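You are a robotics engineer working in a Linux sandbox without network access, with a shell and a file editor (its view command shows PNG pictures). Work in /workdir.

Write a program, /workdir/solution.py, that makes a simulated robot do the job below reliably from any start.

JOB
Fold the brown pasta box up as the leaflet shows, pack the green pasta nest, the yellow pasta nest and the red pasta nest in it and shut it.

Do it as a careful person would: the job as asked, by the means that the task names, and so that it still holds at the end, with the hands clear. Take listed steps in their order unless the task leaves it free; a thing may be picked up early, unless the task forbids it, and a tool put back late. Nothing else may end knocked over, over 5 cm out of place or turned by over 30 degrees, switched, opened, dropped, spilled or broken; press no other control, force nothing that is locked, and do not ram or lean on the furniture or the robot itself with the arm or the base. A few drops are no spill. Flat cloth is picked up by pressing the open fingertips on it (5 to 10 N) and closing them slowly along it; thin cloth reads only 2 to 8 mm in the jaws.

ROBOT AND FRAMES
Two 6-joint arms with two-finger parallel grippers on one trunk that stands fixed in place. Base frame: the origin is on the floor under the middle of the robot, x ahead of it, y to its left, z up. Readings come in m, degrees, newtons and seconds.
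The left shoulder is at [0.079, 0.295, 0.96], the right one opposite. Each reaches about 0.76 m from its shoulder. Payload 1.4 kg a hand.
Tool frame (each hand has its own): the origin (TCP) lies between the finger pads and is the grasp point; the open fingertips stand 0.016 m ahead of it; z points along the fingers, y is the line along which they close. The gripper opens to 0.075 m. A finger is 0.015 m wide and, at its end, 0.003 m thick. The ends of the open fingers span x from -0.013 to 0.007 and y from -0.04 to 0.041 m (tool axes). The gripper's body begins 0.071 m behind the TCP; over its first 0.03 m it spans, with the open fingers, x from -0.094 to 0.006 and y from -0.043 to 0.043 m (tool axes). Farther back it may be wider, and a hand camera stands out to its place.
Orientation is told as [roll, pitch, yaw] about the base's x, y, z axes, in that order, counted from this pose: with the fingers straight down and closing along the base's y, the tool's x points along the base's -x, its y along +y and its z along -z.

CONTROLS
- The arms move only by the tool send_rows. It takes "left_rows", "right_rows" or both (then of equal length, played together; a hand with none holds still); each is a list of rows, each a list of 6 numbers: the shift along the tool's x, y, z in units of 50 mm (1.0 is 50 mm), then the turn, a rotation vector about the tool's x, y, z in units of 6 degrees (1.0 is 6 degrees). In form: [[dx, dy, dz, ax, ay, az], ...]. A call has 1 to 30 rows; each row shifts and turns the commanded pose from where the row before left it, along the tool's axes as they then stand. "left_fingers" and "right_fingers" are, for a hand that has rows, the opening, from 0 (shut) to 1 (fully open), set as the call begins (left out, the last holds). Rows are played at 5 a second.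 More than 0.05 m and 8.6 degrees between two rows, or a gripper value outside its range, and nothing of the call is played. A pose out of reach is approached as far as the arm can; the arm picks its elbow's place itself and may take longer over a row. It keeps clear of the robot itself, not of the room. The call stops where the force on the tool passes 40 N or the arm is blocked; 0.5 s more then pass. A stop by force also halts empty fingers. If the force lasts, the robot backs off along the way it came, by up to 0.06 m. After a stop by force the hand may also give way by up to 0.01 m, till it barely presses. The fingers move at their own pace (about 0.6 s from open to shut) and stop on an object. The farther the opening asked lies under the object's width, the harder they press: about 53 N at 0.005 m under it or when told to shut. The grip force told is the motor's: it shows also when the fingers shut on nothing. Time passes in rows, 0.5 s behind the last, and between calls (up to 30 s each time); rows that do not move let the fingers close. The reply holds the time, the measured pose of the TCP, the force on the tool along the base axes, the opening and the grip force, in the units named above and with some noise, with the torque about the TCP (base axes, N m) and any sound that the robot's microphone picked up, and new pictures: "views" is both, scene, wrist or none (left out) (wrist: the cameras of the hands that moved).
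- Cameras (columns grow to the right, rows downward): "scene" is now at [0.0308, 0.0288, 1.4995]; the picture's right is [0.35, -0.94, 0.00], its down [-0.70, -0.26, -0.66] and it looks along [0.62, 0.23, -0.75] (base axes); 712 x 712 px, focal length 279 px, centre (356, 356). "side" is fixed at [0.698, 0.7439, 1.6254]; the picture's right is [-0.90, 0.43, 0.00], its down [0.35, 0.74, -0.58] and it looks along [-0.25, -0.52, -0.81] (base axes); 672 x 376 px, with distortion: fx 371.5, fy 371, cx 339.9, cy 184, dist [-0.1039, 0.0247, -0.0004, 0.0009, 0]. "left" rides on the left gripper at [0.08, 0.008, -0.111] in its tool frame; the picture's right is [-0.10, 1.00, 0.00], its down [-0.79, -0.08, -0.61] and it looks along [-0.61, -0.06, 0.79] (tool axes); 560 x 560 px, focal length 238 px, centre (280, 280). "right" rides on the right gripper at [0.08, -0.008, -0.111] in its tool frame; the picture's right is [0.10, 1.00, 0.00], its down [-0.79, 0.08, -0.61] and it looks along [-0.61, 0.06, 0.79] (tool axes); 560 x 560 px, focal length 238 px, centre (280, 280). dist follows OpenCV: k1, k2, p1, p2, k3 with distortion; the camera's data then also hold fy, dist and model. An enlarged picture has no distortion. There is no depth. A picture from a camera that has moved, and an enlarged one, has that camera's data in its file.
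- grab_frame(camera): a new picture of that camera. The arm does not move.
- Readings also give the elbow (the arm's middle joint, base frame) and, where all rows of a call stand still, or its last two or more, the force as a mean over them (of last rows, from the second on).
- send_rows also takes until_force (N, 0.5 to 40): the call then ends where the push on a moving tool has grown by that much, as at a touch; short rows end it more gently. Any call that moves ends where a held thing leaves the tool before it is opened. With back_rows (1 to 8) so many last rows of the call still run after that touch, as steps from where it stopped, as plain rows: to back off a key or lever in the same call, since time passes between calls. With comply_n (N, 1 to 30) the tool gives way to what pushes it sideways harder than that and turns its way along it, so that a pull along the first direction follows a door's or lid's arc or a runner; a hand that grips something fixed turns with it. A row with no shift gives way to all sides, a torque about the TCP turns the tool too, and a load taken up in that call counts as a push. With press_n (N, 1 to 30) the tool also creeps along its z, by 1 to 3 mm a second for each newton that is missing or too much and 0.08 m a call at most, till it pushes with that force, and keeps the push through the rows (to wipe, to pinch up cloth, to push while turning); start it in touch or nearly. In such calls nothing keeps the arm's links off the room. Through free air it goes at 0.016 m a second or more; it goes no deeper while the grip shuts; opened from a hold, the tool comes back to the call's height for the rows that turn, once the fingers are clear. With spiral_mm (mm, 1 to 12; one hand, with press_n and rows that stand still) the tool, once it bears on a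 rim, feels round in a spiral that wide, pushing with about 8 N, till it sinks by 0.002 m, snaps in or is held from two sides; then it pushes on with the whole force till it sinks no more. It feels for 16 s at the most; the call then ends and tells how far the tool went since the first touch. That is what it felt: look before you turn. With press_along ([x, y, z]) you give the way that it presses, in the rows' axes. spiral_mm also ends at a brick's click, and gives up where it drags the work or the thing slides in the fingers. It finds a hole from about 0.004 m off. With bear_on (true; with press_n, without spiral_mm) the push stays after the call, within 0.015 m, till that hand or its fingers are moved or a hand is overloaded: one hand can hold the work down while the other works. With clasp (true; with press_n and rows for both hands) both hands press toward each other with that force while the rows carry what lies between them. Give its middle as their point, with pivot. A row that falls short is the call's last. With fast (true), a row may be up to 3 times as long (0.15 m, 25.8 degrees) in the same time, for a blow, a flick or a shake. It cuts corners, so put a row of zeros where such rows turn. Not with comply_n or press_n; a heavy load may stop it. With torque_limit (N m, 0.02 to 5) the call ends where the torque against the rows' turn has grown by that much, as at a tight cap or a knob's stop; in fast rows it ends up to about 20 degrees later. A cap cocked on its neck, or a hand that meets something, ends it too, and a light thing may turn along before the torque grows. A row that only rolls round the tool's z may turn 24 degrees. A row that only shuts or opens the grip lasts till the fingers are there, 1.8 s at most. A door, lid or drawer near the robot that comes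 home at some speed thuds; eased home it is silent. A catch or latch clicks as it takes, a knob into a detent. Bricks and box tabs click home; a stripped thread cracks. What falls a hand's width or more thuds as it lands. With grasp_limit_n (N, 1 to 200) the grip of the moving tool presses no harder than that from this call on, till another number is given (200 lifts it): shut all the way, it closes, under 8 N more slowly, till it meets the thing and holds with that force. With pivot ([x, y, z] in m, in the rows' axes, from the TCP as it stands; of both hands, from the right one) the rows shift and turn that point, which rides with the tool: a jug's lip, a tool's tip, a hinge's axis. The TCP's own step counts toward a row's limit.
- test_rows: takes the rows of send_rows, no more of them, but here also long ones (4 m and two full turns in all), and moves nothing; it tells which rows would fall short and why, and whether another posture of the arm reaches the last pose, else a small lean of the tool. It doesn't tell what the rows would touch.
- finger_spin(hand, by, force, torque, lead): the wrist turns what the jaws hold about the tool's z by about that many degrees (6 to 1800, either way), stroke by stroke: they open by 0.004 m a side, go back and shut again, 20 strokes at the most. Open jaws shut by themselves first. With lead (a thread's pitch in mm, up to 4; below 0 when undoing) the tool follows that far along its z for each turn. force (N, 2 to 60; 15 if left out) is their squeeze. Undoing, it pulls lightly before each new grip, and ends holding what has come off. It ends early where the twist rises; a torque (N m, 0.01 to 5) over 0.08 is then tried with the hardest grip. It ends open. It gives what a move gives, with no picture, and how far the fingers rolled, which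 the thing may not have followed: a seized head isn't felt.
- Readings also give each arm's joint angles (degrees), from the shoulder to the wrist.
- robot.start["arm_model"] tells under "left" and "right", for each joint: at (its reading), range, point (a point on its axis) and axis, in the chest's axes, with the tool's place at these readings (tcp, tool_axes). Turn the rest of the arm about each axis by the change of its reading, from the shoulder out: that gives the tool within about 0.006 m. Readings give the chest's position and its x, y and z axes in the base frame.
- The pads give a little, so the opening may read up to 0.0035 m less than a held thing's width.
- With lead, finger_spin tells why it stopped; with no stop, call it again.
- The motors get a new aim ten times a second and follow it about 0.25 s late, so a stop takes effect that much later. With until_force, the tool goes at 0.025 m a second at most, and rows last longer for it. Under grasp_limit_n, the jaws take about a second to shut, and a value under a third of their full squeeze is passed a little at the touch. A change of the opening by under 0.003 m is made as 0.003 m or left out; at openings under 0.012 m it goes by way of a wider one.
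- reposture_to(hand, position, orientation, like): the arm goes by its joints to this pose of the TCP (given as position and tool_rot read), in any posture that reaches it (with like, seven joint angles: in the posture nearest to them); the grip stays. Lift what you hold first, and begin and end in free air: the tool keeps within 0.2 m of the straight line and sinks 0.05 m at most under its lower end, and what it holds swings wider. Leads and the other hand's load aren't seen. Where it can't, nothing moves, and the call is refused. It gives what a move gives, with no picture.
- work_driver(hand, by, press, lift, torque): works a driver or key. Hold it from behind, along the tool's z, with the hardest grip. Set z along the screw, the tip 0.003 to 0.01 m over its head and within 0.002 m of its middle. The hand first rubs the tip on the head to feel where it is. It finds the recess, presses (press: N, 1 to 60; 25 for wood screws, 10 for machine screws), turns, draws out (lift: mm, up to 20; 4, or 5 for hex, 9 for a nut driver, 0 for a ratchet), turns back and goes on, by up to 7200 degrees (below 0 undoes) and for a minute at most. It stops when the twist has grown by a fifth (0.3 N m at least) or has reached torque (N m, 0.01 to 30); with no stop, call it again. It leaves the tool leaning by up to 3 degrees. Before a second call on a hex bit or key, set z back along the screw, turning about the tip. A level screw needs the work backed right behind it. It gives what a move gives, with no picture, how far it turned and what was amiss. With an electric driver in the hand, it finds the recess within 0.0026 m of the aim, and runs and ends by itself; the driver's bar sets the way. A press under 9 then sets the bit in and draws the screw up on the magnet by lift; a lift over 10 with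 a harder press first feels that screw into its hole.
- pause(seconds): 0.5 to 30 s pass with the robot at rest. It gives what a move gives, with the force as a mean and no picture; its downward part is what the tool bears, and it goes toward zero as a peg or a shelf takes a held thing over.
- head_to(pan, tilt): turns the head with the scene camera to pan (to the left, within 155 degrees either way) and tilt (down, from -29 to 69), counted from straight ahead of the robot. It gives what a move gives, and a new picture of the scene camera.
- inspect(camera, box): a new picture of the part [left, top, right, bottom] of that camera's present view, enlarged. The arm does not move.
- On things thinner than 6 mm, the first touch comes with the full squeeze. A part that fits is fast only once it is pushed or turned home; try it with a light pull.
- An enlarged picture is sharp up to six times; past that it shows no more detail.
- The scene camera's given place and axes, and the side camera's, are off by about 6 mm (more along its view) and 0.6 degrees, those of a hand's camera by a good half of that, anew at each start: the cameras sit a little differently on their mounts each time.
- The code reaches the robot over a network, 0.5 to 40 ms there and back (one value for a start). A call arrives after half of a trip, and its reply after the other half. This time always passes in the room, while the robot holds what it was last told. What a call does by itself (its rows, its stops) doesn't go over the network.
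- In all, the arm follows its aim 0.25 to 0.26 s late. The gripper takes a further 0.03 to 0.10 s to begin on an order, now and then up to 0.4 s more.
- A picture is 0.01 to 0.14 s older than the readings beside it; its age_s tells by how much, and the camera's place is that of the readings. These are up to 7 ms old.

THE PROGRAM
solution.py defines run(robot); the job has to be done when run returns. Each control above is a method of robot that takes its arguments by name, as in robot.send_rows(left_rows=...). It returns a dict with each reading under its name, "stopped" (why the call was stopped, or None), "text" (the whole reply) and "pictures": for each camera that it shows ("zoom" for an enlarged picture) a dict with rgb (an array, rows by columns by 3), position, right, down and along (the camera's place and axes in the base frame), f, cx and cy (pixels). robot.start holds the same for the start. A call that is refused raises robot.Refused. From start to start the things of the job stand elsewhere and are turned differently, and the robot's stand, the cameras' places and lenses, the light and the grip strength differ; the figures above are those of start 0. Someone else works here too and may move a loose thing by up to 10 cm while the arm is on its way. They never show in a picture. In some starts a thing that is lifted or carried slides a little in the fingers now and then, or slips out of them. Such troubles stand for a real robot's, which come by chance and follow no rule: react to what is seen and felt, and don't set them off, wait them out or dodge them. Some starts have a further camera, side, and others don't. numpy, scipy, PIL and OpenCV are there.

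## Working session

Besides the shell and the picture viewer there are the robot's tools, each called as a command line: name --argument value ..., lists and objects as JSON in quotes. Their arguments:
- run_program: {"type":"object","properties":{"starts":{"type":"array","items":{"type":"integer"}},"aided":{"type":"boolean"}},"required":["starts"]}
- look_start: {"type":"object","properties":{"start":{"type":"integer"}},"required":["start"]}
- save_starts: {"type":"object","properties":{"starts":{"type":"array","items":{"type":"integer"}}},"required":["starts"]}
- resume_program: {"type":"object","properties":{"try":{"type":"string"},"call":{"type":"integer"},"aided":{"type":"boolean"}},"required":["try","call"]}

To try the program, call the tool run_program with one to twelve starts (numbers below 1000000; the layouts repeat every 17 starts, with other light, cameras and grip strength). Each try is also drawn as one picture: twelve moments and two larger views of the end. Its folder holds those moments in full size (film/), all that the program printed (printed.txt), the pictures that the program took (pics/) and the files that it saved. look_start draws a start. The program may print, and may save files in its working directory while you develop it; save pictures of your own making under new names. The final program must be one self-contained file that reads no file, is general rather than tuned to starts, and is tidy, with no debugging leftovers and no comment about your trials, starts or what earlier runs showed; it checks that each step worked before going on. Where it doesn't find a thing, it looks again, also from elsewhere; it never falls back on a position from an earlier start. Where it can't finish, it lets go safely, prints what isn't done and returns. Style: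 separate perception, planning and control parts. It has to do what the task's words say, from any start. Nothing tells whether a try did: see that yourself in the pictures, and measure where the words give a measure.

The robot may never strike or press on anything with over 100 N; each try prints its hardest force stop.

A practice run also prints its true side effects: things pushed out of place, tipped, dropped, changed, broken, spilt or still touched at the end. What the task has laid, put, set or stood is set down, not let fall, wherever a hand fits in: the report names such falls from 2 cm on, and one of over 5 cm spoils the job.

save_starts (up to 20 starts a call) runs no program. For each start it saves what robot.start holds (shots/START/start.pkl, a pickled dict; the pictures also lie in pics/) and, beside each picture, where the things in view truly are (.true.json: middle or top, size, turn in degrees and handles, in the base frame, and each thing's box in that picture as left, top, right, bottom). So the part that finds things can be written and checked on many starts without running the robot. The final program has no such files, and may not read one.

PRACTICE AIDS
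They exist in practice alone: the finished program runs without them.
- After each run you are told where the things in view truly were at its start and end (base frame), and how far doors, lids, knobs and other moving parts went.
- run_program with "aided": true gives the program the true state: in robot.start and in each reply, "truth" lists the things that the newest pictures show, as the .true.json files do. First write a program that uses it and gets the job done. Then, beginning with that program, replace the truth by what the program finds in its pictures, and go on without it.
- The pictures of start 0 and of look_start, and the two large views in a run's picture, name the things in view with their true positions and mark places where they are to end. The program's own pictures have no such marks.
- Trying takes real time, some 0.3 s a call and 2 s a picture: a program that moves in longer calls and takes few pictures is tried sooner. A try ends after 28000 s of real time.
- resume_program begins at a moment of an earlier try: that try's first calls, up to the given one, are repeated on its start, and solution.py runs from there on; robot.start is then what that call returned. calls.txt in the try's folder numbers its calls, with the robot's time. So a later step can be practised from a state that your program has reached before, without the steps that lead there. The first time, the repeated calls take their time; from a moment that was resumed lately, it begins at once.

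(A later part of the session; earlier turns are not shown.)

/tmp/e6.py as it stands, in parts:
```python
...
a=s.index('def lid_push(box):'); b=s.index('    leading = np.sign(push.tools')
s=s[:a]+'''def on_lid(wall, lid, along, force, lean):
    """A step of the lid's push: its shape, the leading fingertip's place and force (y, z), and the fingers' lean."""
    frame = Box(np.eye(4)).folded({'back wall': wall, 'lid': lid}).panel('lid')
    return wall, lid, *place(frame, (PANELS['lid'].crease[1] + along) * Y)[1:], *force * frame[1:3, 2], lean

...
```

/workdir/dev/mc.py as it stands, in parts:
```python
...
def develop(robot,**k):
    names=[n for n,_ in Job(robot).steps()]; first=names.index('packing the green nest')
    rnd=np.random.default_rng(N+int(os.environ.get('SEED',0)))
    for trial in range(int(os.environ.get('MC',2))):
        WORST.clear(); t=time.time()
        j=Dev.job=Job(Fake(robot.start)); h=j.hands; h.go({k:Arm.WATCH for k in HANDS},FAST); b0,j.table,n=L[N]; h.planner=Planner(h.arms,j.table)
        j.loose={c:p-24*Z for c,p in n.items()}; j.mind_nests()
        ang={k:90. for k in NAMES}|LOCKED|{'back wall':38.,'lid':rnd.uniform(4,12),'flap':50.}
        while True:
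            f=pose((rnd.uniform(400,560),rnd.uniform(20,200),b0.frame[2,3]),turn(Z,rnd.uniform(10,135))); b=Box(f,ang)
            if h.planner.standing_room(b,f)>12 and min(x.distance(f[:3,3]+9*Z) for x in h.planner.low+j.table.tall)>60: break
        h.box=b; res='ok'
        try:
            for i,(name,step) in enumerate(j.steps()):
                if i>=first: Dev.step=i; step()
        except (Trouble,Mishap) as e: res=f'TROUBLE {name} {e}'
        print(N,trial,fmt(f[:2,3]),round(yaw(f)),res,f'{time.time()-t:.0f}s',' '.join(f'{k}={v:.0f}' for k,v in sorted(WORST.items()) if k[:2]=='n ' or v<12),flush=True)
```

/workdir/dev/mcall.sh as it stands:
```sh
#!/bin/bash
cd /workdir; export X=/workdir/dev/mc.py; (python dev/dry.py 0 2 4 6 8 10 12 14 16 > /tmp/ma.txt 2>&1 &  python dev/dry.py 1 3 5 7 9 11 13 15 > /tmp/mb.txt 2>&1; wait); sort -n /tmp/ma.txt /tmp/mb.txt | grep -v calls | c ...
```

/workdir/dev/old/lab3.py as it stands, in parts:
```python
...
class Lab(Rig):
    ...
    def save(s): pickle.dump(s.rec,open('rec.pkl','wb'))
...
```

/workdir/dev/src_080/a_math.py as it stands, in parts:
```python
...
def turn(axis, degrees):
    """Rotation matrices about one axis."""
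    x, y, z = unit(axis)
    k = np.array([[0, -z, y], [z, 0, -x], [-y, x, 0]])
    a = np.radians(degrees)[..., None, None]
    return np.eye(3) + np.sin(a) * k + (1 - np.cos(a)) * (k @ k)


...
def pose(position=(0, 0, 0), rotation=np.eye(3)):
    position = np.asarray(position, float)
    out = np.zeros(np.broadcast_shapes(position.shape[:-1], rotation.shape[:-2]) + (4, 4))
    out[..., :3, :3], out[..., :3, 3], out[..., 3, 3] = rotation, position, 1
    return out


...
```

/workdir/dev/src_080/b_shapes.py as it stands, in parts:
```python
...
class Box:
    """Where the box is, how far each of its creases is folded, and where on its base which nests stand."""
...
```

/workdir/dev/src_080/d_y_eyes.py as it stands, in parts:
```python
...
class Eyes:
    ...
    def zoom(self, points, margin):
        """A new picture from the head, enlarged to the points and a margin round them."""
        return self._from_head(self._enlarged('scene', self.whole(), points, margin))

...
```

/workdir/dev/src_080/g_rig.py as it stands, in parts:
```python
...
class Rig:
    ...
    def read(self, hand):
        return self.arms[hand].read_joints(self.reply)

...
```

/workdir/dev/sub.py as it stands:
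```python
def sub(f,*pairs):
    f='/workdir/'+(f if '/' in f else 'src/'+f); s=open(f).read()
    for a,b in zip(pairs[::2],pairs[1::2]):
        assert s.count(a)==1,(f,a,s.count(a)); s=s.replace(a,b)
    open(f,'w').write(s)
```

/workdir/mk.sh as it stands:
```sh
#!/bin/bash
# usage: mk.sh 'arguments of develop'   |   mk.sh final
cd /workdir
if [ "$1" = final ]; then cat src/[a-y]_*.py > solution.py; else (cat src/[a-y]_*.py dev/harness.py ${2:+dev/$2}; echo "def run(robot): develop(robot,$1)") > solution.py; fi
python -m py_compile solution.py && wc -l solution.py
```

```bash
cd /workdir && python - <<'EOF'
exec(open('/workdir/dev/sub.py').read())
sub('dev/mc.py',"f=pose((rnd.uniform(400,560),rnd.uniform(20,200),b0.frame[2,3]),turn(Z,rnd.uniform(10,135))); b=Box(f,ang)",
"""f=pose((rnd.uniform(400,560),rnd.uniform(20,200),b0.frame[2,3]),turn(Z,rnd.uniform(float(os.environ.get('YAW',10)),135))); b=Box(f,ang)
            if N==14 and trial==0 and 'YAW' in os.environ: b=Box(*pickle.load(open('/tmp/w/b116.pkl','rb'))); f=b.frame; break""")
EOF
(time YAW=105 SEED=100 MC=2 dev/mcall.sh) 2>&1
```

```text
0 0 556,127 129 ok 31s arm shut=3 hand carry=7 n carry=3 n lug=2 n rake=2 n shut=1
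0 1 446,133 122 ok 7s arm shut=1 n carry=3 n lug=1 n rake=1 n shut=1
1 0 458,161 123 ok 9s arm shut=-0 n carry=3 n lug=2 n shut=1
1 1 543,123 117 ok 16s hand carry=11 n carry=3 n lug=2 n shut=1
2 0 494,168 114 ok 10s arm shut=9 hand carry=11 n carry=3 n lug=1 n shut=1
2 1 474,180 122 ok 12s arm shut=6 hand carry=8 n carry=3 n lug=1 n shut=1
3 0 506,146 118 ok 26s n carry=3 n lug=2 n shut=1
3 1 518,99 134 ok 96s arm shut=11 hand carry=12 n carry=3 n lug=2 n shut=1
4 0 460,156 127 ok 20s arm shut=3 hand carry=8 n carry=3 n lug=2 n shut=1
4 1 503,168 107 ok 11s n carry=3 n lug=1 n shut=1
5 0 486,130 114 ok 9s arm shut=-0 hand carry=5 n carry=3 n lug=1 n shut=1
5 1 452,113 119 ok 7s arm shut=9 n carry=3 n lug=1 n shut=1
6 0 554,45 115 ok 8s arm shut=-1 hand carry=9 n carry=3 n lug=2 n rake=1 n shut=1
6 1 451,30 124 ok 7s n carry=3 n lug=1 n rake=1 n shut=1
7 0 476,110 127 ok 10s arm shut=8 n carry=3 n rake=1 n shut=1
7 1 412,95 135 ok 8s arm shut=8 n carry=3 n lug=1 n rake=1 n shut=1
8 0 501,41 116 ok 7s arm shut=2 n carry=3 n lug=1 n shut=1
8 1 412,106 132 ok 10s n carry=3 n lug=1 n shut=1
9 0 535,155 115 ok 14s arm shut=10 hand carry=12 n carry=3 n lug=2 n shut=1
9 1 431,47 120 ok 9s arm shut=8 hand carry=12 n carry=3 n lug=1 n shut=1
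10 0 482,148 120 ok 12s arm shut=1 n carry=3 n lug=2 n rake=1 n shut=1
10 1 540,32 126 ok 5s arm rake=8 n carry=3 n lug=1 n rake=1 n shut=1
11 0 555,64 111 ok 30s hand carry=11 n carry=3 n lug=2 n shut=1
11 1 464,189 114 ok 10s hand carry=10 n carry=3 n lug=1 n shut=1
12 0 412,109 130 ok 8s arm shut=10 hand carry=10 n carry=3 n lug=1 n shut=1
12 1 450,150 106 ok 9s hand carry=10 n carry=3 n lug=1 n shut=1
13 0 474,200 120 ok 11s n carry=3 n lug=2 n rake=1 n shut=1
13 1 407,148 120 ok 16s hand carry=12 n carry=3 n lug=1 n rake=1 n shut=1
14 0 507,148 122 ok 17s n carry=3 n lug=2 n shut=1
14 1 451,199 130 ok 9s arm shut=8 hand carry=9 n carry=3 n lug=1 n shut=1
15 0 497,118 130 ok 30s arm shut=6 hand carry=10 n carry=3 n lug=2 n shut=1
15 1 435,98 110 ok 8s n carry=3 n lug=1 n shut=1
16 0 540,192 134 ok 124s hand carry=8 n carry=3 n lug=2 n rake=3 n shut=1
16 1 496,74 121 ok 86s arm shut=8 hand carry=10 n carry=3 n lug=2 n rake=3 n shut=1

real	6m32.721s
user	11m24.195s
sys	0m4.924s
```

```bash
cd /workdir && ./mk.sh 'truth=False'
```

```text
2611 solution.py
```

run_program --starts '[116,114,115,117]' --aided true

```text
start 116: the program ran to its end; ended at 1184 s after 496 calls; force stops 0; side effects: none; picture: runs/082_start116/film.png
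truly, at the start (base frame, m): brown pasta box middle [0.286, 0.175, 0.751], turned 45.0 degrees; green pasta nest middle [0.429, -0.101, 0.771], turned -59.0 degrees; brown pasta box inside top [0.285, 0.176, 0.753], turned 45.0 degrees; yellow pasta nest middle [0.506, -0.055, 0.771], turned -9.0 degrees; red pasta nest middle [0.583, -0.008, 0.771], turned 41.0 degrees; brown pasta box left front ear middle [0.277, 0.021, 0.751], turned to -0.0 degrees (shut 90.0, open 0.0); brown pasta box inner wall middle [0.396, 0.065, 0.751], turned to 0.0 degrees (shut 90.0, open 0.0); pasta board middle [0.506, -0.055, 0.754], turned -59.0 degrees; brown pasta box front wall middle [0.357, 0.104, 0.751], turned to -0.0 degrees (shut 90.0, open 0.0); brown pasta box wall top middle [0.377, 0.084, 0.751], turned to -0.0 degrees (shut 90.0, open 0.0); brown pasta box left side middle [0.204, 0.093, 0.751], turned to 0.0 degrees (shut 90.0, open 0.0); brown pasta box back wall middle [0.215, 0.246, 0.751], turned to -0.0 degrees (shut 90.0, open 0.0); brown pasta box right side middle [0.368, 0.257, 0.751], turned to 0.0 degrees (shut 90.0, open 0.0); brown pasta box right front ear middle [0.44, 0.184, 0.751], turned to -0.0 degrees (shut 90.0, open 0.0); brown pasta box left back ear middle [0.134, 0.164, 0.751], turned to 0.0 degrees (shut 90.0, open 0.0); brown pasta box right back ear middle [0.297, 0.327, 0.751], turned to 0.0 degrees (shut 90.0, open 0.0)
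truly, at the end (base frame, m): brown pasta box middle [0.32, 0.18, 0.752], turned 21.0 degrees; green pasta nest middle [0.429, -0.101, 0.771], turned -59.0 degrees; brown pasta box inside top [0.32, 0.181, 0.753], turned 21.0 degrees; yellow pasta nest middle [0.506, -0.055, 0.771], turned -9.0 degrees; red pasta nest middle [0.583, -0.008, 0.771], turned 41.0 degrees; box leaflet middle [0.381, 0.572, 0.883], turned -40.0 degrees; brown pasta box right back ear middle [0.355, 0.271, 0.775], turned to 89.8 degrees (shut 90.0, open 0.0); brown pasta box right lid wing middle [0.349, 0.403, 0.752], turned to 0.5 degrees (shut 90.0, open 0.0); brown pasta box lid middle [0.251, 0.363, 0.752], turned to -0.0 degrees (shut 90.0, open 0.0); brown pasta box lid flap middle [0.22, 0.447, 0.76], turned to 26.4 degrees (shut 90.0, open 0.0); brown pasta box back wall middle [0.285, 0.274, 0.752], turned to 0.0 degrees (shut 90.0, open 0.0); brown pasta box left back ear middle [0.234, 0.225, 0.776], turned to 90.6 degrees (shut 90.0, open 0.0); brown pasta box right side middle [0.406, 0.212, 0.776], turned to 91.0 degrees (shut 90.0, open 0.0); brown pasta box left lid wing middle [0.152, 0.329, 0.752], turned to 0.1 degrees (shut 90.0, open 0.0); brown pasta box wall top middle [0.346, 0.111, 0.8], turned to 81.8 degrees (shut 90.0, open 0.0); brown pasta box left side middle [0.234, 0.147, 0.776], turned to 88.8 degrees (shut 90.0, open 0.0)
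truly, parts that move: brown pasta box left front ear turns from 90 (shut) to 0 (open) degrees: -0 at the start, -2.4 to 136.9 on the way, 89.6 at the end; brown pasta box inner wall turns from 90 (shut) to 0 (open) degrees: 0 at the start, -1.5 to 109.7 on the way, 97.3 at the end; brown pasta box front wall turns from 90 (shut) to 0 (open) degrees: -0 at the start, -0 to 94.3 on the way, 89.5 at the end; brown pasta box wall top turns from 90 (shut) to 0 (open) degrees: -0 at the start, -0 to 102.7 on the way, 81.8 at the end; brown pasta box left side turns from 90 (shut) to 0 (open) degrees: 0 at the start, 0 to 135.6 on the way, 88.8 at the end; brown pasta box back wall turns from 90 (shut) to 0 (open) degrees: -0 at the start, -0.1 to 1.1 on the way, 0 at the end; brown pasta box right side turns from 90 (shut) to 0 (open) degrees: 0 at the start, 0 to 136 on the way, 91 at the end; brown pasta box right front ear turns from 90 (shut) to 0 (open) degrees: -0 at the start, -3.1 to 134.8 on the way, 89.6 at the end

start 114: the program ran to its end; ended at 1099 s after 524 calls; force stops 0; side effects: none; picture: runs/082_start114/film.png
truly, at the start (base frame, m): brown pasta box middle [0.357, 0.104, 0.751], turned 45.0 degrees; green pasta nest middle [0.514, -0.209, 0.771], turned -42.0 degrees; brown pasta box inside top [0.356, 0.105, 0.753], turned 45.0 degrees; yellow pasta nest middle [0.574, -0.142, 0.771], turned 8.0 degrees; red pasta nest middle [0.634, -0.075, 0.771], turned 58.0 degrees; brown pasta box back wall middle [0.286, 0.175, 0.751], turned to -0.0 degrees (shut 90.0, open 0.0); brown pasta box left side middle [0.275, 0.022, 0.751], turned to 0.0 degrees (shut 90.0, open 0.0); brown pasta box left front ear middle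 [0.348, -0.05, 0.751], turned to -0.0 degrees (shut 90.0, open 0.0); brown pasta box left back ear middle [0.204, 0.093, 0.751], turned to 0.0 degrees (shut 90.0, open 0.0); brown pasta box front wall middle [0.428, 0.033, 0.751], turned to -0.0 degrees (shut 90.0, open 0.0); brown pasta box right side middle [0.439, 0.186, 0.751], turned to 0.0 degrees (shut 90.0, open 0.0); brown pasta box right back ear middle [0.368, 0.257, 0.751], turned to 0.0 degrees (shut 90.0, open 0.0); brown pasta box wall top middle [0.448, 0.014, 0.751], turned to -0.0 degrees (shut 90.0, open 0.0); brown pasta box lid middle [0.218, 0.243, 0.751], turned to 0.0 degrees (shut 90.0, open 0.0); brown pasta box inner wall middle [0.467, -0.006, 0.751], turned to 0.0 degrees (shut 90.0, open 0.0); brown pasta box right front ear middle [0.511, 0.113, 0.751], turned to -0.0 degrees (shut 90.0, open 0.0)
truly, at the end (base frame, m): brown pasta box middle [0.492, 0.036, 0.751], turned 44.0 degrees; green pasta nest middle [0.537, 0.053, 0.765], turned -42.0 degrees; brown pasta box inside top [0.491, 0.038, 0.753], turned 44.0 degrees; yellow pasta nest middle [0.472, -0.011, 0.765], turned 8.0 degrees; red pasta nest middle [0.466, 0.062, 0.765], turned 59.0 degrees; box leaflet middle [0.441, 0.472, 0.883], turned -47.0 degrees; brown pasta box right back ear middle [0.488, 0.134, 0.776], turned to 91.6 degrees (shut 90.0, open 0.0); brown pasta box back wall middle [0.438, 0.092, 0.776], turned to 87.7 degrees (shut 90.0, open 0.0); brown pasta box left back ear middle [0.395, 0.044, 0.776], turned to 91.3 degrees (shut 90.0, open 0.0); brown pasta box right lid wing middle [0.551, 0.1, 0.778], turned to 91.9 degrees (shut 90.0, open 0.0); brown pasta box lid middle [0.488, 0.041, 0.797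], turned to 94.4 degrees (shut 90.0, open 0.0); brown pasta box right side middle [0.558, 0.1, 0.776], turned to 89.7 degrees (shut 90.0, open 0.0)
truly, parts that move: brown pasta box back wall turns from 90 (shut) to 0 (open) degrees: -0 at the start, -0 to 90.6 on the way, 87.7 at the end; brown pasta box left side turns from 90 (shut) to 0 (open) degrees: 0 at the start, 0 to 135.9 on the way, 89.2 at the end; brown pasta box left front ear turns from 90 (shut) to 0 (open) degrees: -0 at the start, -2.9 to 135.7 on the way, 89.6 at the end; brown pasta box left back ear turns from 90 (shut) to 0 (open) degrees: 0 at the start, -2.9 to 158.7 on the way, 91.3 at the end; brown pasta box front wall turns from 90 (shut) to 0 (open) degrees: -0 at the start, -0 to 93.5 on the way, 89.5 at the end; brown pasta box right side turns from 90 (shut) to 0 (open) degrees: 0 at the start, 0 to 137.5 on the way, 89.7 at the end; brown pasta box right back ear turns from 90 (shut) to 0 (open) degrees: 0 at the start, -6.3 to 165 on the way, 91.6 at the end; brown pasta box wall top turns from 90 (shut) to 0 (open) degrees: -0 at the start, -0 to 98.2 on the way, 80.4 at the end

start 115: the program ran to its end; ended at 1208 s after 562 calls; force stops 0; side effects: none; picture: runs/082_start115/film.png
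truly, at the start (base frame, m): brown pasta box middle [0.392, 0.21, 0.751], turned 45.0 degrees; green pasta nest middle [0.574, -0.07, 0.771], turned -44.0 degrees; brown pasta box inside top [0.391, 0.212, 0.753], turned 45.0 degrees; yellow pasta nest middle [0.636, -0.005, 0.771], turned 6.0 degrees; red pasta nest middle [0.698, 0.06, 0.771], turned 56.0 degrees; brown pasta box back wall middle [0.321, 0.282, 0.751], turned to -0.0 degrees (shut 90.0, open 0.0); brown pasta box left back ear middle [0.24, 0.2, 0.751], turned to 0.0 degrees (shut 90.0, open 0.0); brown pasta box lid middle [0.253, 0.349, 0.751], turned to 0.0 degrees (shut 90.0, open 0.0); brown pasta box left side middle [0.31, 0.129, 0.751], turned to 0.0 degrees (shut 90.0, open 0.0); brown pasta box left lid wing middle [0.177, 0.277, 0.751], turned to 0.0 degrees (shut 90.0, open 0.0); brown pasta box right back ear middle [0.403, 0.363, 0.751], turned to 0.0 degrees (shut 90.0, open 0.0); brown pasta box right side middle [0.474, 0.292, 0.751], turned to 0.0 degrees (shut 90.0, open 0.0); brown pasta box right lid wing middle [0.326, 0.426, 0.751], turned to 0.0 degrees (shut 90.0, open 0.0); brown pasta box front wall middle [0.463, 0.139, 0.751], turned to -0.0 degrees (shut 90.0, open 0.0); brown pasta box lid flap middle [0.189, 0.413, 0.751], turned to 0.0 degrees (shut 90.0, open 0.0); brown pasta box left front ear middle [0.383, 0.056, 0.751], turned to -0.0 degrees (shut 90.0, open 0.0)
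truly, at the end (base frame, m): brown pasta box middle [0.484, 0.135, 0.751], turned 42.0 degrees; green pasta nest middle [0.457, 0.091, 0.765], turned -58.0 degrees; brown pasta box inside top [0.483, 0.136, 0.753], turned 42.0 degrees; yellow pasta nest middle [0.455, 0.167, 0.765], turned -5.0 degrees; red pasta nest middle [0.527, 0.154, 0.765], turned 30.0 degrees; box leaflet middle [0.518, 0.543, 0.883], turned -38.0 degrees; brown pasta box back wall middle [0.433, 0.193, 0.776], turned to 87.6 degrees (shut 90.0, open 0.0); brown pasta box right back ear middle [0.484, 0.233, 0.776], turned to 89.5 degrees (shut 90.0, open 0.0); brown pasta box left back ear middle [0.387, 0.147, 0.776], turned to 90.3 degrees (shut 90.0, open 0.0); brown pasta box lid middle [0.48, 0.14, 0.796], turned to 95.0 degrees (shut 90.0, open 0.0); brown pasta box right lid wing middle [0.546, 0.196, 0.778], turned to 90.3 degrees (shut 90.0, open 0.0); brown pasta box right side middle [0.553, 0.196, 0.776], turned to 89.7 degrees (shut 90.0, open 0.0); brown pasta box left lid wing middle [0.416, 0.081, 0.778], turned to 90.8 degrees (shut 90.0, open 0.0); brown pasta box left side middle [0.416, 0.074, 0.776], turned to 89.7 degrees (shut 90.0, open 0.0)
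truly, parts that move: brown pasta box back wall turns from 90 (shut) to 0 (open) degrees: -0 at the start, -0.1 to 90.6 on the way, 87.6 at the end; brown pasta box left back ear turns from 90 (shut) to 0 (open) degrees: 0 at the start, -2.1 to 159.1 on the way, 90.3 at the end; brown pasta box lid turns from 90 (shut) to 0 (open) degrees: 0 at the start, 0 to 95.1 on the way, 95 at the end; brown pasta box left side turns from 90 (shut) to 0 (open) degrees: 0 at the start, 0 to 135.4 on the way, 89.7 at the end; brown pasta box left lid wing turns from 90 (shut) to 0 (open) degrees: 0 at the start, 0 to 158.3 on the way, 90.8 at the end; brown pasta box right back ear turns from 90 (shut) to 0 (open) degrees: 0 at the start, -4.7 to 154.3 on the way, 89.5 at the end; brown pasta box right side turns from 90 (shut) to 0 (open) degrees: 0 at the start, 0 to 136.8 on the way, 89.7 at the end; brown pasta box right lid wing turns from 90 (shut) to 0 (open) degrees: 0 at the start, 0 to 157.8 on the way, 90.3 at the end

start 117: the program ran to its end; ended at 1301 s after 590 calls; force stops 0; side effects: none; picture: runs/082_start117/film.png
truly, at the start (base frame, m): brown pasta box middle [0.476, 0.171, 0.751], turned 0.0 degrees; green pasta nest middle [0.41, -0.125, 0.771], turned -90.0 degrees; brown pasta box inside top [0.476, 0.173, 0.753], turned 0.0 degrees; yellow pasta nest middle [0.5, -0.125, 0.771], turned -40.0 degrees; red pasta nest middle [0.59, -0.125, 0.771], turned 10.0 degrees; brown pasta box left side middle [0.36, 0.171, 0.751], turned to 0.0 degrees (shut 90.0, open 0.0); brown pasta box left back ear middle [0.361, 0.271, 0.751], turned to 0.0 degrees (shut 90.0, open 0.0); brown pasta box left front ear middle [0.36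, 0.069, 0.751], turned to -0.0 degrees (shut 90.0, open 0.0); brown pasta box back wall middle [0.476, 0.272, 0.751], turned to -0.0 degrees (shut 90.0, open 0.0); brown pasta box front wall middle [0.476, 0.07, 0.751], turned to -0.0 degrees (shut 90.0, open 0.0); brown pasta box left lid wing middle [0.371, 0.371, 0.751], turned to 0.0 degrees (shut 90.0, open 0.0); brown pasta box wall top middle [0.476, 0.043, 0.751], turned to -0.0 degrees (shut 90.0, open 0.0); brown pasta box inner wall middle [0.476, 0.016, 0.751], turned to 0.0 degrees (shut 90.0, open 0.0); brown pasta box lid middle [0.476, 0.367, 0.751], turned to 0.0 degrees (shut 90.0, open 0.0); brown pasta box right side middle [0.592, 0.171, 0.751], turned to 0.0 degrees (shut 90.0, open 0.0); brown pasta box right back ear middle [0.592, 0.271, 0.751], turned to 0.0 degrees (shut 90.0, open 0.0)
truly, at the end (base frame, m): brown pasta box middle [0.555, 0.115, 0.751], turned 30.0 degrees; green pasta nest middle [0.6, 0.125, 0.765], turned -91.0 degrees; brown pasta box inside top [0.554, 0.116, 0.753], turned 30.0 degrees; yellow pasta nest middle [0.533, 0.148, 0.765], turned -1.0 degrees; red pasta nest middle [0.523, 0.078, 0.765], turned 9.0 degrees; brown pasta box left back ear middle [0.462, 0.147, 0.776], turned to 89.7 degrees (shut 90.0, open 0.0); brown pasta box back wall middle [0.516, 0.182, 0.776], turned to 87.6 degrees (shut 90.0, open 0.0); brown pasta box right back ear middle [0.575, 0.21, 0.776], turned to 89.7 degrees (shut 90.0, open 0.0); brown pasta box lid middle [0.551, 0.121, 0.796], turned to 95.0 degrees (shut 90.0, open 0.0); pasta board middle [0.5, -0.125, 0.754], turned -90.0 degrees; brown pasta box left lid wing middle [0.478, 0.077, 0.778], turned to 95.8 degrees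 (shut 90.0, open 0.0); brown pasta box left side middle [0.475, 0.069, 0.776], turned to 89.7 degrees (shut 90.0, open 0.0)
truly, parts that move: brown pasta box left side turns from 90 (shut) to 0 (open) degrees: 0 at the start, 0 to 135.7 on the way, 89.7 at the end; brown pasta box left back ear turns from 90 (shut) to 0 (open) degrees: 0 at the start, -2.6 to 164.5 on the way, 89.7 at the end; brown pasta box left front ear turns from 90 (shut) to 0 (open) degrees: -0 at the start, -2.6 to 125.5 on the way, 89.6 at the end; brown pasta box back wall turns from 90 (shut) to 0 (open) degrees: -0 at the start, -0.1 to 90.6 on the way, 87.6 at the end; brown pasta box front wall turns from 90 (shut) to 0 (open) degrees: -0 at the start, -0 to 94.4 on the way, 89.5 at the end; brown pasta box left lid wing turns from 90 (shut) to 0 (open) degrees: 0 at the start, 0 to 166.5 on the way, 95.8 at the end; brown pasta box wall top turns from 90 (shut) to 0 (open) degrees: -0 at the start, -0 to 98.5 on the way, 80.2 at the end; brown pasta box inner wall turns from 90 (shut) to 0 (open) degrees: 0 at the start, 0 to 109.7 on the way, 98.9 at the end
```

```bash
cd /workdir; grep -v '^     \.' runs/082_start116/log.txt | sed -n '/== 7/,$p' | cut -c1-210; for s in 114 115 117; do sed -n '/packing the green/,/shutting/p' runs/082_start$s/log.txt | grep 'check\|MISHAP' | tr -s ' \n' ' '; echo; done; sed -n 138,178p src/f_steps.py
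```

```text
== 7 the front wall t=472 mem=436
  PLAN hold:r3.4 z(55,-33,-77)x(-5,-9,-0) nudge:l0.4 z(-0,-17,-98)x(-10,0,-0)
    check 0.31/0.34
     nudge
  LOOK #232 t=536 q=0.34 l7/0.31 r14/0.42 @386,209,61 err 0.7,0.1,-0.3 [] cpu 2: L=78 R=70 lf=78 rf=77 lb=91 rb=90 F=-1 T=15 stale lf F T I
  PLAN hold:l1.1 z(-1,-64,-77)x(-10,0,-0) push:r0.7 z(59,11,-80)x(-8,1,-6)
    check 0.32/0.34
     push
  LOOK #246 t=570 q=0.34 l6/0.32 r13/0.44 @388,208,61 err 0.7,0.1,-0.2 [] cpu 2: L=78 R=70 lf=78 rf=77 lb=91 rb=90 F=-1 T=51 stale lf F T I
  PLAN lug:l0.0 z(0,-0,-100)x(-0,10,0) 388,208 46
     lug
    check 0.32/0.34
  LOOK #257 t=589 q=0.33 l7/0.32 r14/0.42 @391,211,48 err -0.5,0.3,0.5 [] cpu 2: L=78 R=70 lf=78 rf=77 lb=91 rb=90 T=51 stale lf F T I
  PLAN hold:l1.0 z(13,-63,-77)x(-10,-2,-0) hoist:r0.5 z(59,30,-75)x(-8,2,-5)
    check 0.32/0.33
     hoist
  LOOK #273 t=628 q=0.31 l4/0.28 r14/0.38 @393,210,48 err -0.2,-0.0,-0.3 [] cpu 2: L=76 R=70 lf=79 rf=77 lb=91 rb=90 F=45 T=52 I=1 stale L lf F T
  PLAN lug:l0.0 z(0,-0,-100)x(-0,10,0) 393,210 48
     lug
    check 0.28/0.31
  LOOK #284 t=645 q=0.32 l5/0.29 r15/0.39 @394,212,48 err -0.3,0.3,-0.2 [] cpu 2: L=78 R=70 lf=79 rf=77 lb=91 rb=90 F=44 T=51 stale lf F T I
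  PLAN lug:l0.0 z(-0,0,-100)x(0,10,0) 394,212 48
     lug
    check 0.30/0.32
  LOOK #295 t=661 q=0.32 l8/0.28 r15/0.39 @391,208,48 err -0.2,0.5,-0.2 [] cpu 2: L=78 R=78 lf=80 rf=77 lb=91 rb=90 F=43 T=50 stale lf F T I
  PLAN hold:l0.0 z(-3,-8,-100)x(-9,-4,1) roll:r0.6 z(45,0,-89)x(-9,0,-5)
    check 0.31/0.32
     roll
   !! heard: click, click 10
  LOOK #334 t=728 q=0.33 l6/0.34 r14/0.43 @391,209,48 err 0.3,0.6,-0.1 [] cpu 1: L=89 R=89 lf=89 rf=89 lb=91 rb=90 F=89 T=82 I=98 stale lf rf F I
== 8 the back wall t=728 mem=438
  PLAN lug:l0.0 z(0,0,-100)x(0,10,0) 471,169 48
     lug
    check 0.31/0.33
  LOOK #345 t=747 q=0.37 l6/0.33 r15/0.44 @470,171,49 err 0.6,0.4,-0.0 [] cpu 2: L=89 R=89 lf=89 rf=89 lb=91 rb=90 F=89 T=82 I=99 stale lf rf F I
  PLAN hold:r1.2 z(63,12,-77)x(-7,6,-5) nudge:l0.3 z(-0,24,-97)x(-10,-0,-0)
    check 0.37/0.37
     nudge
     nudge
  LOOK #365 t=788 q=0.37 l7/0.33 r15/0.41 @471,174,49 err 0.6,-0.2,-0.2 [] cpu 2: L=89 R=89 lf=89 rf=89 lb=91 rb=90 F=89 T=82 I=98 P=26 stale lf rf F I
  PLAN lug:l0.0 z(-0,-0,-100)x(0,10,0) 311,174 19
     lug
    check 0.36/0.37
  LOOK #376 t=814 q=0.39 l6/0.35 r13/0.35 @317,175,20 err -0.2,-0.0,-0.4 [] cpu 2: L=89 R=91 lf=89 rf=89 lb=91 rb=90 F=89 T=82 I=99 P=26 stale lf rf F I
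  PLAN hold:r0.9 z(17,46,-87)x(-9,-3,-3) push:l1.5 z(21,-49,-85)x(-10,-1,-2)
    check 0.32/0.39
     push
  LOOK #392 t=858 q=0.40 l7/0.34 r13/0.21 @317,175,20 err -0.4,0.2,-0.5 [] cpu 3: L=89 R=91 lf=89 rf=89 lb=91 rb=90 F=89 T=82 I=99 P=26 stale lf rf F I
  PLAN hold:r1.0 z(17,46,-87)x(-9,-3,-3) push:l1.7 z(21,-49,-85)x(-10,-1,-2)
    check 0.29/0.40
     push
  LOOK #408 t=903 q=0.39 l6/0.35 r13/0.14 @317,175,20 err -1.0,-0.6,-0.5 [] cpu 3: L=89 R=91 lf=89 rf=89 lb=91 rb=90 F=89 T=82 I=99 P=26 stale lf rf F I
  PLAN hold:r1.7 z(17,46,-87)x(-9,-3,-3) push:l3.4 z(21,-49,-85)x(-10,-1,-2)
     push
  LOOK #421 t=949 q=0.39 l6/0.34 r13/0.16 @317,175,20 err -0.7,-0.3,-0.5 [] cpu 3: L=89 R=91 lf=89 rf=89 lb=91 rb=90 F=89 T=82 I=99 P=26 stale lf rf F I
  PLAN hold:r1.5 z(-8,48,-87)x(-6,-7,-3) push:l2.4 z(21,-49,-85)x(-10,-1,-2)
     push
  LOOK #436 t=994 q=0.39 l7/0.33 r13/0.16 @317,176,20 err -0.9,-0.2,-0.5 [] cpu 3: L=89 R=91 lf=89 rf=89 lb=91 rb=90 F=89 T=82 I=99 P=26 stale lf rf F I
  PLAN hold:r1.4 z(-8,48,-87)x(-6,-7,-3) push:l4.4 z(21,-49,-85)x(-10,-1,-2)
     push
  LOOK #451 t=1043 q=0.39 l7/0.34 r13/0.18 @317,176,20 err -0.8,0.1,-0.5 [] cpu 3: L=89 R=91 lf=89 rf=89 lb=91 rb=90 F=89 T=82 I=99 P=26 stale lf rf F I
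  PLAN hold:r2.2 z(-11,63,-77)x(1,-8,-6) push:l1.9 z(41,-46,-79)x(-9,-2,-4)
     push
  LOOK #466 t=1089 q=0.40 l8/0.34 r13/0.19 @316,176,20 err -1.0,0.3,-0.4 [] cpu 3: L=89 R=91 lf=89 rf=89 lb=91 rb=90 F=89 T=82 I=99 P=26 stale lf rf F I
  PLAN hold:r1.6 z(-11,63,-77)x(1,-8,-6) push:l1.7 z(21,-49,-85)x(-10,-1,-2)
     push
  LOOK #481 t=1134 q=0.38 l7/0.33 r13/0.22 @317,176,20 err 0.3,0.0,-0.4 [P=-3] cpu 3: L=89 R=91 lf=89 rf=89 lb=91 rb=90 F=89 T=82 I=99 P=26 stale lf rf F I
  PLAN hold:r1.9 z(-8,48,-87)x(-6,-7,-3) push:l3.3 z(41,-46,-79)x(-9,-2,-4)
     push
  LOOK #496 t=1182 q=0.38 l9/0.32 r13/0.09 @316,176,20 err -0.8,-0.7,-0.5 [] cpu 3: L=89 R=91 lf=89 rf=89 lb=91 rb=90 F=89 T=82 I=99 P=26 stale lf rf F I
TROUBLE it does not stay folded
  withdraw
 check 0.33/0.37 check 0.33/0.38 check 0.36/0.38 
 check 0.35/0.37 check 0.37/0.37 check 0.31/0.37 check 0.34/0.36 
 check 0.30/0.38 check 0.34/0.39 check 0.37/0.39 


def flap_ways(box, top):
    """The flap is nudged if it is flat, and else folded to top."""
    nudge, push = weak_crease_strokes(box.folded({'back wall': 0, 'lid': 0}), 'flap', edge_points('flap', 35), top)
    spots = [(x, y, abs(x) / 150 + (205 - y) / 200) for x in (-35, 0, 35) for y in (160, 180, 205)]
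    return laying_hold(box, LID[:2], 'flap', 100, spots, 18), nudge if box.angles['flap'] < 11 else push


def base_hold(box):
    spots = [(x, y, abs(x) / 150) for x in (-60, -30, 0, 30, 60) for y in (-40, -25)]
    return pressing([box, box.folded({'back wall': 88, 'lid': 27})], 'base', spots, -16 * Z)


def back_ways(box, manner):
    """The back wall is raised, with the lid, by a finger under the flap's edge."""
    wall, lid, flap = (box.angles[name] for name in LID)
    # back wall, lid, how much more the flap bends, and the fingers' lean
    if flap < 35:
        rows = [(5, 3, 2, 33), (11, 8, 4, 37), (19, 15, 6, 40), (28, 24, 8, 41), (38, 32, 8, 41), (50, 32, 8, 40), (62, 30, 8, 38),
                (75, 28, 8, 35), (88, 26, 8, 32)]
    else:
        rows = [(12, 4, 5, 36), (24, 6, 5, 41), (36, 8, 5, 41), (48, 10, 5, 41), (59, 12, 5, 40), (70, 14, 5, 38), (80, 17, 5, 35),
                (90, 22, 5, 32)]
    rows = np.array([(wall, lid, 0, 30)] + [row for row in rows if row[0] + row[1] > wall + lid + 5]) + [0, 0, flap, 0]
    boxes, path, forces = bent(box, LID, rows[:, :3]), [], []
    for shape, lean in zip(boxes, rows[:, 3]):
        frame, fingers = inverse(box.frame) @ shape.panel('flap'), np.array([0, -sind(lean), -cosd(lean)])
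        path.append((place(frame, (0, 308.5, 0)) + 9 * (fingers if fingers @ frame[:3, 2] < 0 else -frame[:3, 1]))[1:])
        forces.append(0.6 * unit([-path[-1][1], path[-1][0] - 76.5]))
    forces = np.array(forces)
    forces[:3, 0] -= np.array([1, 0.8, 0.4]) * (2.5 if flap < 35 else 1)
    lift = tracing(boxes, path, rows[:, 3], forces, -1, family('back wall'), (-30, 0, 30))
    return base_hold(box), lift.meant(manner, zip(LID, (40, 6)))


def lay_ways(box):
    spots = [(x, y, abs(x) / 100 + (y - 170) / 200) for x in (-30, 0, 30) for y in (170, 190, 220)]
    shapes = np.outer(np.linspace(1, 0, 5), [box.angles[name] for name in LID[:2]])
    return base_hold(box), pressing(bent(box, LID[:2], shapes), 'lid', spots, -4 * Z).meant('lay', zip(LID, (3, 3)))
```

```bash
cd /workdir && sed -n '/LOOK #376/,/LOOK #408/p;/LOOK #451/,/LOOK #466/p' runs/082_start116/log.txt | cut -c1-200; echo; for d in runs/082_start11[457] runs/079_*; do echo $d; sed -n '/== 8/,/== 9/p' $d/log.txt | grep -B3 -A9 "push:" | grep "PLAN.*push\|^     \." | sed -n 1,5p | cut -c1-170; done
```

```text
  LOOK #376 t=814 q=0.39 l6/0.35 r13/0.35 @317,175,20 err -0.2,-0.0,-0.4 [] cpu 2: L=89 R=91 lf=89 rf=89 lb=91 rb=90 F=89 T=82 I=99 P=26 stale lf rf F I
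  PLAN hold:r0.9 z(17,46,-87)x(-9,-3,-3) push:l1.5 z(21,-49,-85)x(-10,-1,-2)
    check 0.32/0.39
     . 379 r 28,-26,4 F1,-0,-18 R25 || F=89
     push
     . 381 l -24,319,4 F-0,-4,-16 R17 || 
     . 383 l -28,307,12 F1,-1,-3 R1 | r 27,-25,3 F1,-1,-17 R25 || 
     . 386 l -29,-5,202 F1,-6,-8 R5 | r 27,-24,4 F1,-1,-17 R24 || 
     . 387 l -28,263,131 F0,-3,-6 R2 | r 27,-24,4 F1,-1,-18 R25 || 
     . 388 r 26,-27,9 F-1,-2,3 R8 || F=90
  LOOK #392 t=858 q=0.40 l7/0.34 r13/0.21 @317,175,20 err -0.4,0.2,-0.5 [] cpu 3: L=89 R=91 lf=89 rf=89 lb=91 rb=90 F=89 T=82 I=99 P=26 stale lf rf F I
  PLAN hold:r1.0 z(17,46,-87)x(-9,-3,-3) push:l1.7 z(21,-49,-85)x(-10,-1,-2)
    check 0.29/0.40
     . 395 r 27,-20,4 F2,-2,-18 R23 || 
     push
     . 397 l -23,320,4 F-0,-4,-16 R17 || 
     . 399 l -28,308,11 F1,-1,-2 R4 | r 27,-20,4 F2,-2,-18 R23 || 
     . 402 l -30,-6,202 F1,-5,-7 R3 | r 27,-21,4 F2,-2,-18 R23 || @317,176,20
     . 403 l -26,261,130 F-0,-0,-3 R3 | r 27,-21,4 F2,-2,-18 R22 || 
     . 404 r 25,-27,9 F0,-2,3 R1 || 
  LOOK #408 t=903 q=0.39 l6/0.35 r13/0.14 @317,175,20 err -1.0,-0.6,-0.5 [] cpu 3: L=89 R=91 lf=89 rf=89 lb=91 rb=90 F=89 T=82 I=99 P=26 stale lf rf F I
  LOOK #451 t=1043 q=0.39 l7/0.34 r13/0.18 @317,176,20 err -0.8,0.1,-0.5 [] cpu 3: L=89 R=91 lf=89 rf=89 lb=91 rb=90 F=89 T=82 I=99 P=26 stale lf rf F I
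  PLAN hold:r2.2 z(-11,63,-77)x(1,-8,-6) push:l1.9 z(41,-46,-79)x(-9,-2,-4)
     . 453 r 26,-23,4 F2,0,-19 R25 || 
     push
     . 455 l 6,319,4 F3,-3,-15 R14 || F=89
     . 457 l 4,309,13 F2,-2,-5 R3 | r 26,-23,4 F2,0,-19 R25 || 
     . 460 l 2,-4,202 F4,-7,-10 R5 | r 25,-25,3 F1,-1,-18 R25 || 
     . 461 l 5,262,130 F0,1,-0 R3 | r 25,-24,3 F2,-1,-19 R24 || 
     . 462 r 25,-26,8 F-1,-3,4 R9 || F=90
  LOOK #466 t=1089 q=0.40 l8/0.34 r13/0.19 @316,176,20 err -1.0,0.3,-0.4 [] cpu 3: L=89 R=91 lf=89 rf=89 lb=91 rb=90 F=89 T=82 I=99 P=26 stale lf rf F I

runs/082_start114
     . 327 l -92,-1,-3 F0,1,0 R3 g44 || 
     . 328 l -93,0,35 F-0,1,2 R2 g44 || 
  PLAN hold:r0.6 z(56,32,-77)x(-1,-9,-5) push:l0.5 z(21,-49,-85)x(-9,-4,0)
     . 335 r -0,-43,4 F2,1,-20 R26 || 
     . 337 l 29,316,1 F3,-5,-12 R25 || 
runs/082_start115
     . 314 l 3,303,32 F-0,2,-4 R4 | r -5,164,3 F-0,-3,-18 R27 || P=21
     . 315 r -6,163,13 F-2,-2,3 R4 || @444,160,27
  PLAN hold:r1.1 z(41,27,-87)x(-9,3,-3) push:l0.7 z(41,-46,-79)x(-9,-5,-2)
     . 323 r -65,-25,2 F2,0,-17 R19 || @444,160,26
     . 325 l 23,315,4 F3,-5,-16 R19 || L=88
runs/082_start117
     . 370 l -5,304,29 F-0,0,-1 R2 | r -3,161,2 F-2,-0,-19 R26 || P=21
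     . 371 r -2,157,14 F-1,-1,1 R9 || @419,109,0
  PLAN hold:r0.6 z(1,48,-87)x(-7,-6,-3) push:l0.1 z(21,-49,-85)x(-10,-1,-2)
     . 378 r -1,-27,1 F0,1,-15 R19 || 
     . 380 l -4,319,-0 F0,-2,-8 R9 || F=89
runs/079_start51
     . 312 l 36,305,32 F0,0,-0 R1 | r 4,168,10 F-8,-7,-13 R22 || P=26
     . 313 r -1,162,15 F-1,-2,2 R9 || @410,188,30
  PLAN hold:r1.0 z(56,32,-77)x(-7,-4,-6) push:l0.1 z(-0,-50,-87)x(-10,-0,0)
     . 321 r -28,-22,7 F0,1,-19 R27 || 
     . 323 l 3,306,9 F0,0,-1 R1 | r -29,-23,7 F-0,0,-18 R26 || @410,189,30
runs/079_start53
     . 348 l -91,3,-2 F-0,0,-0 R4 g44 || 
     . 349 l -93,8,35 F-0,0,5 R2 g44 || 
  PLAN hold:r0.5 z(42,24,-87)x(-9,3,-3) push:l0.6 z(21,-49,-85)x(-9,-4,0)
     . 356 r -2,-22,4 F0,-1,-19 R24 || 
     . 358 l 28,305,10 F-0,1,0 R2 | r -2,-22,4 F0,-1,-19 R25 || 
runs/079_start54
     . 386 l -6,303,30 F-0,-0,1 R1 | r 1,160,4 F-7,-7,-13 R23 || P=24
     . 387 r 2,155,14 F-2,-2,2 R9 || @440,91,1
  PLAN hold:r0.5 z(1,48,-87)x(-7,-6,-3) push:l0.1 z(21,-49,-85)x(-10,-1,-2)
     . 394 r 2,-29,1 F-1,0,-16 R22 || F=89
     . 396 l 2,318,1 F0,-3,-11 R12 || 
runs/079_start55
     . 362 l 32,304,31 F0,1,-1 R6 | r -0,164,3 F-5,-5,-14 R22 || P=26
     . 363 r -2,158,12 F-1,-1,2 R10 || 
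  PLAN hold:r0.7 z(-0,48,-87)x(-7,-6,-3) push:l0.1 z(21,-49,-85)x(-10,-1,-2)
     . 370 r 28,-27,-0 F0,-0,-14 R21 || F=89
     . 372 l -2,318,2 F1,-2,-11 R10 || 
runs/079_start58
     . 317 l -5,305,32 F0,0,1 R3 | r -36,163,7 F-2,-2,-17 R27 || P=21
     . 318 r -38,155,12 F-2,-2,3 R11 || @427,218,28
  PLAN hold:r0.8 z(55,34,-77)x(-7,-4,-6) push:l0.1 z(21,-49,-85)x(-10,-1,-2)
     . 326 r -31,-24,4 F-0,-0,-17 R24 || 
     . 328 l -0,316,4 F1,-3,-13 R19 || 
runs/079_start62
     . 348 l -3,305,30 F0,0,1 R3 | r -35,165,4 F-5,-4,-15 R22 || P=27
     . 349 r -38,159,10 F-2,-2,2 R2 || @473,98,4
  PLAN hold:r0.9 z(27,40,-87)x(-9,-1,-3) push:l0.1 z(21,-49,-85)x(-10,-1,-2)
     . 356 r 28,-24,2 F0,-1,-16 R21 || 
     . 358 l -1,307,11 F1,-1,-3 R1 | r 28,-24,2 F0,-1,-16 R21 || F=89
runs/079_start66
     . 345 l -1,303,28 F-0,0,-0 R5 | r -35,163,7 F-3,-1,-19 R26 || P=21 @467,106,1
     . 346 r -38,157,12 F-3,-3,3 R9 || @467,106,0
  PLAN hold:r0.8 z(1,48,-87)x(-7,-6,-3) push:l0.1 z(21,-49,-85)x(-10,-1,-2)
     . 353 r -0,-24,3 F1,1,-17 R21 || 
     . 355 l -4,316,0 F1,-1,-8 R11 || 
runs/079_start67
     . 389 l -0,304,31 F0,0,1 R2 | r 2,160,5 F-2,-1,-17 R26 || P=25
     . 390 r -1,157,11 F-0,-1,2 R3 || 
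  PLAN hold:r0.5 z(42,24,-87)x(-9,3,-3) push:l0.4 z(-0,-50,-87)x(-9,-3,2)
     . 397 r 0,-24,2 F-1,-1,-16 R21 || 
     . 399 l 5,316,4 F-1,-4,-13 R16 || 
```

```bash
cd /workdir && python - <<'EOF'
from PIL import Image, ImageDraw
import glob,os
d='runs/082_start116/pics/'
fs=sorted(glob.glob(d+'*zoom.png'),key=lambda p:int(os.path.basename(p).split('_')[0]))[-12:]
fs=fs[-3:]+sorted(glob.glob('runs/082_start116/film/*'))[-3:]
out=Image.new('RGB',(1500,1000))
for i,n in enumerate(fs):
    im=Image.open(n).convert('RGB'); im.thumbnail((500,500))
    ImageDraw.Draw(im).text((4,4),os.path.basename(n),fill=(255,0,0))
    out.paste(im,(500*(i%3),500*(i//3)))
out.save('/tmp/a.png')
EOF
```

```text
(no output)
```

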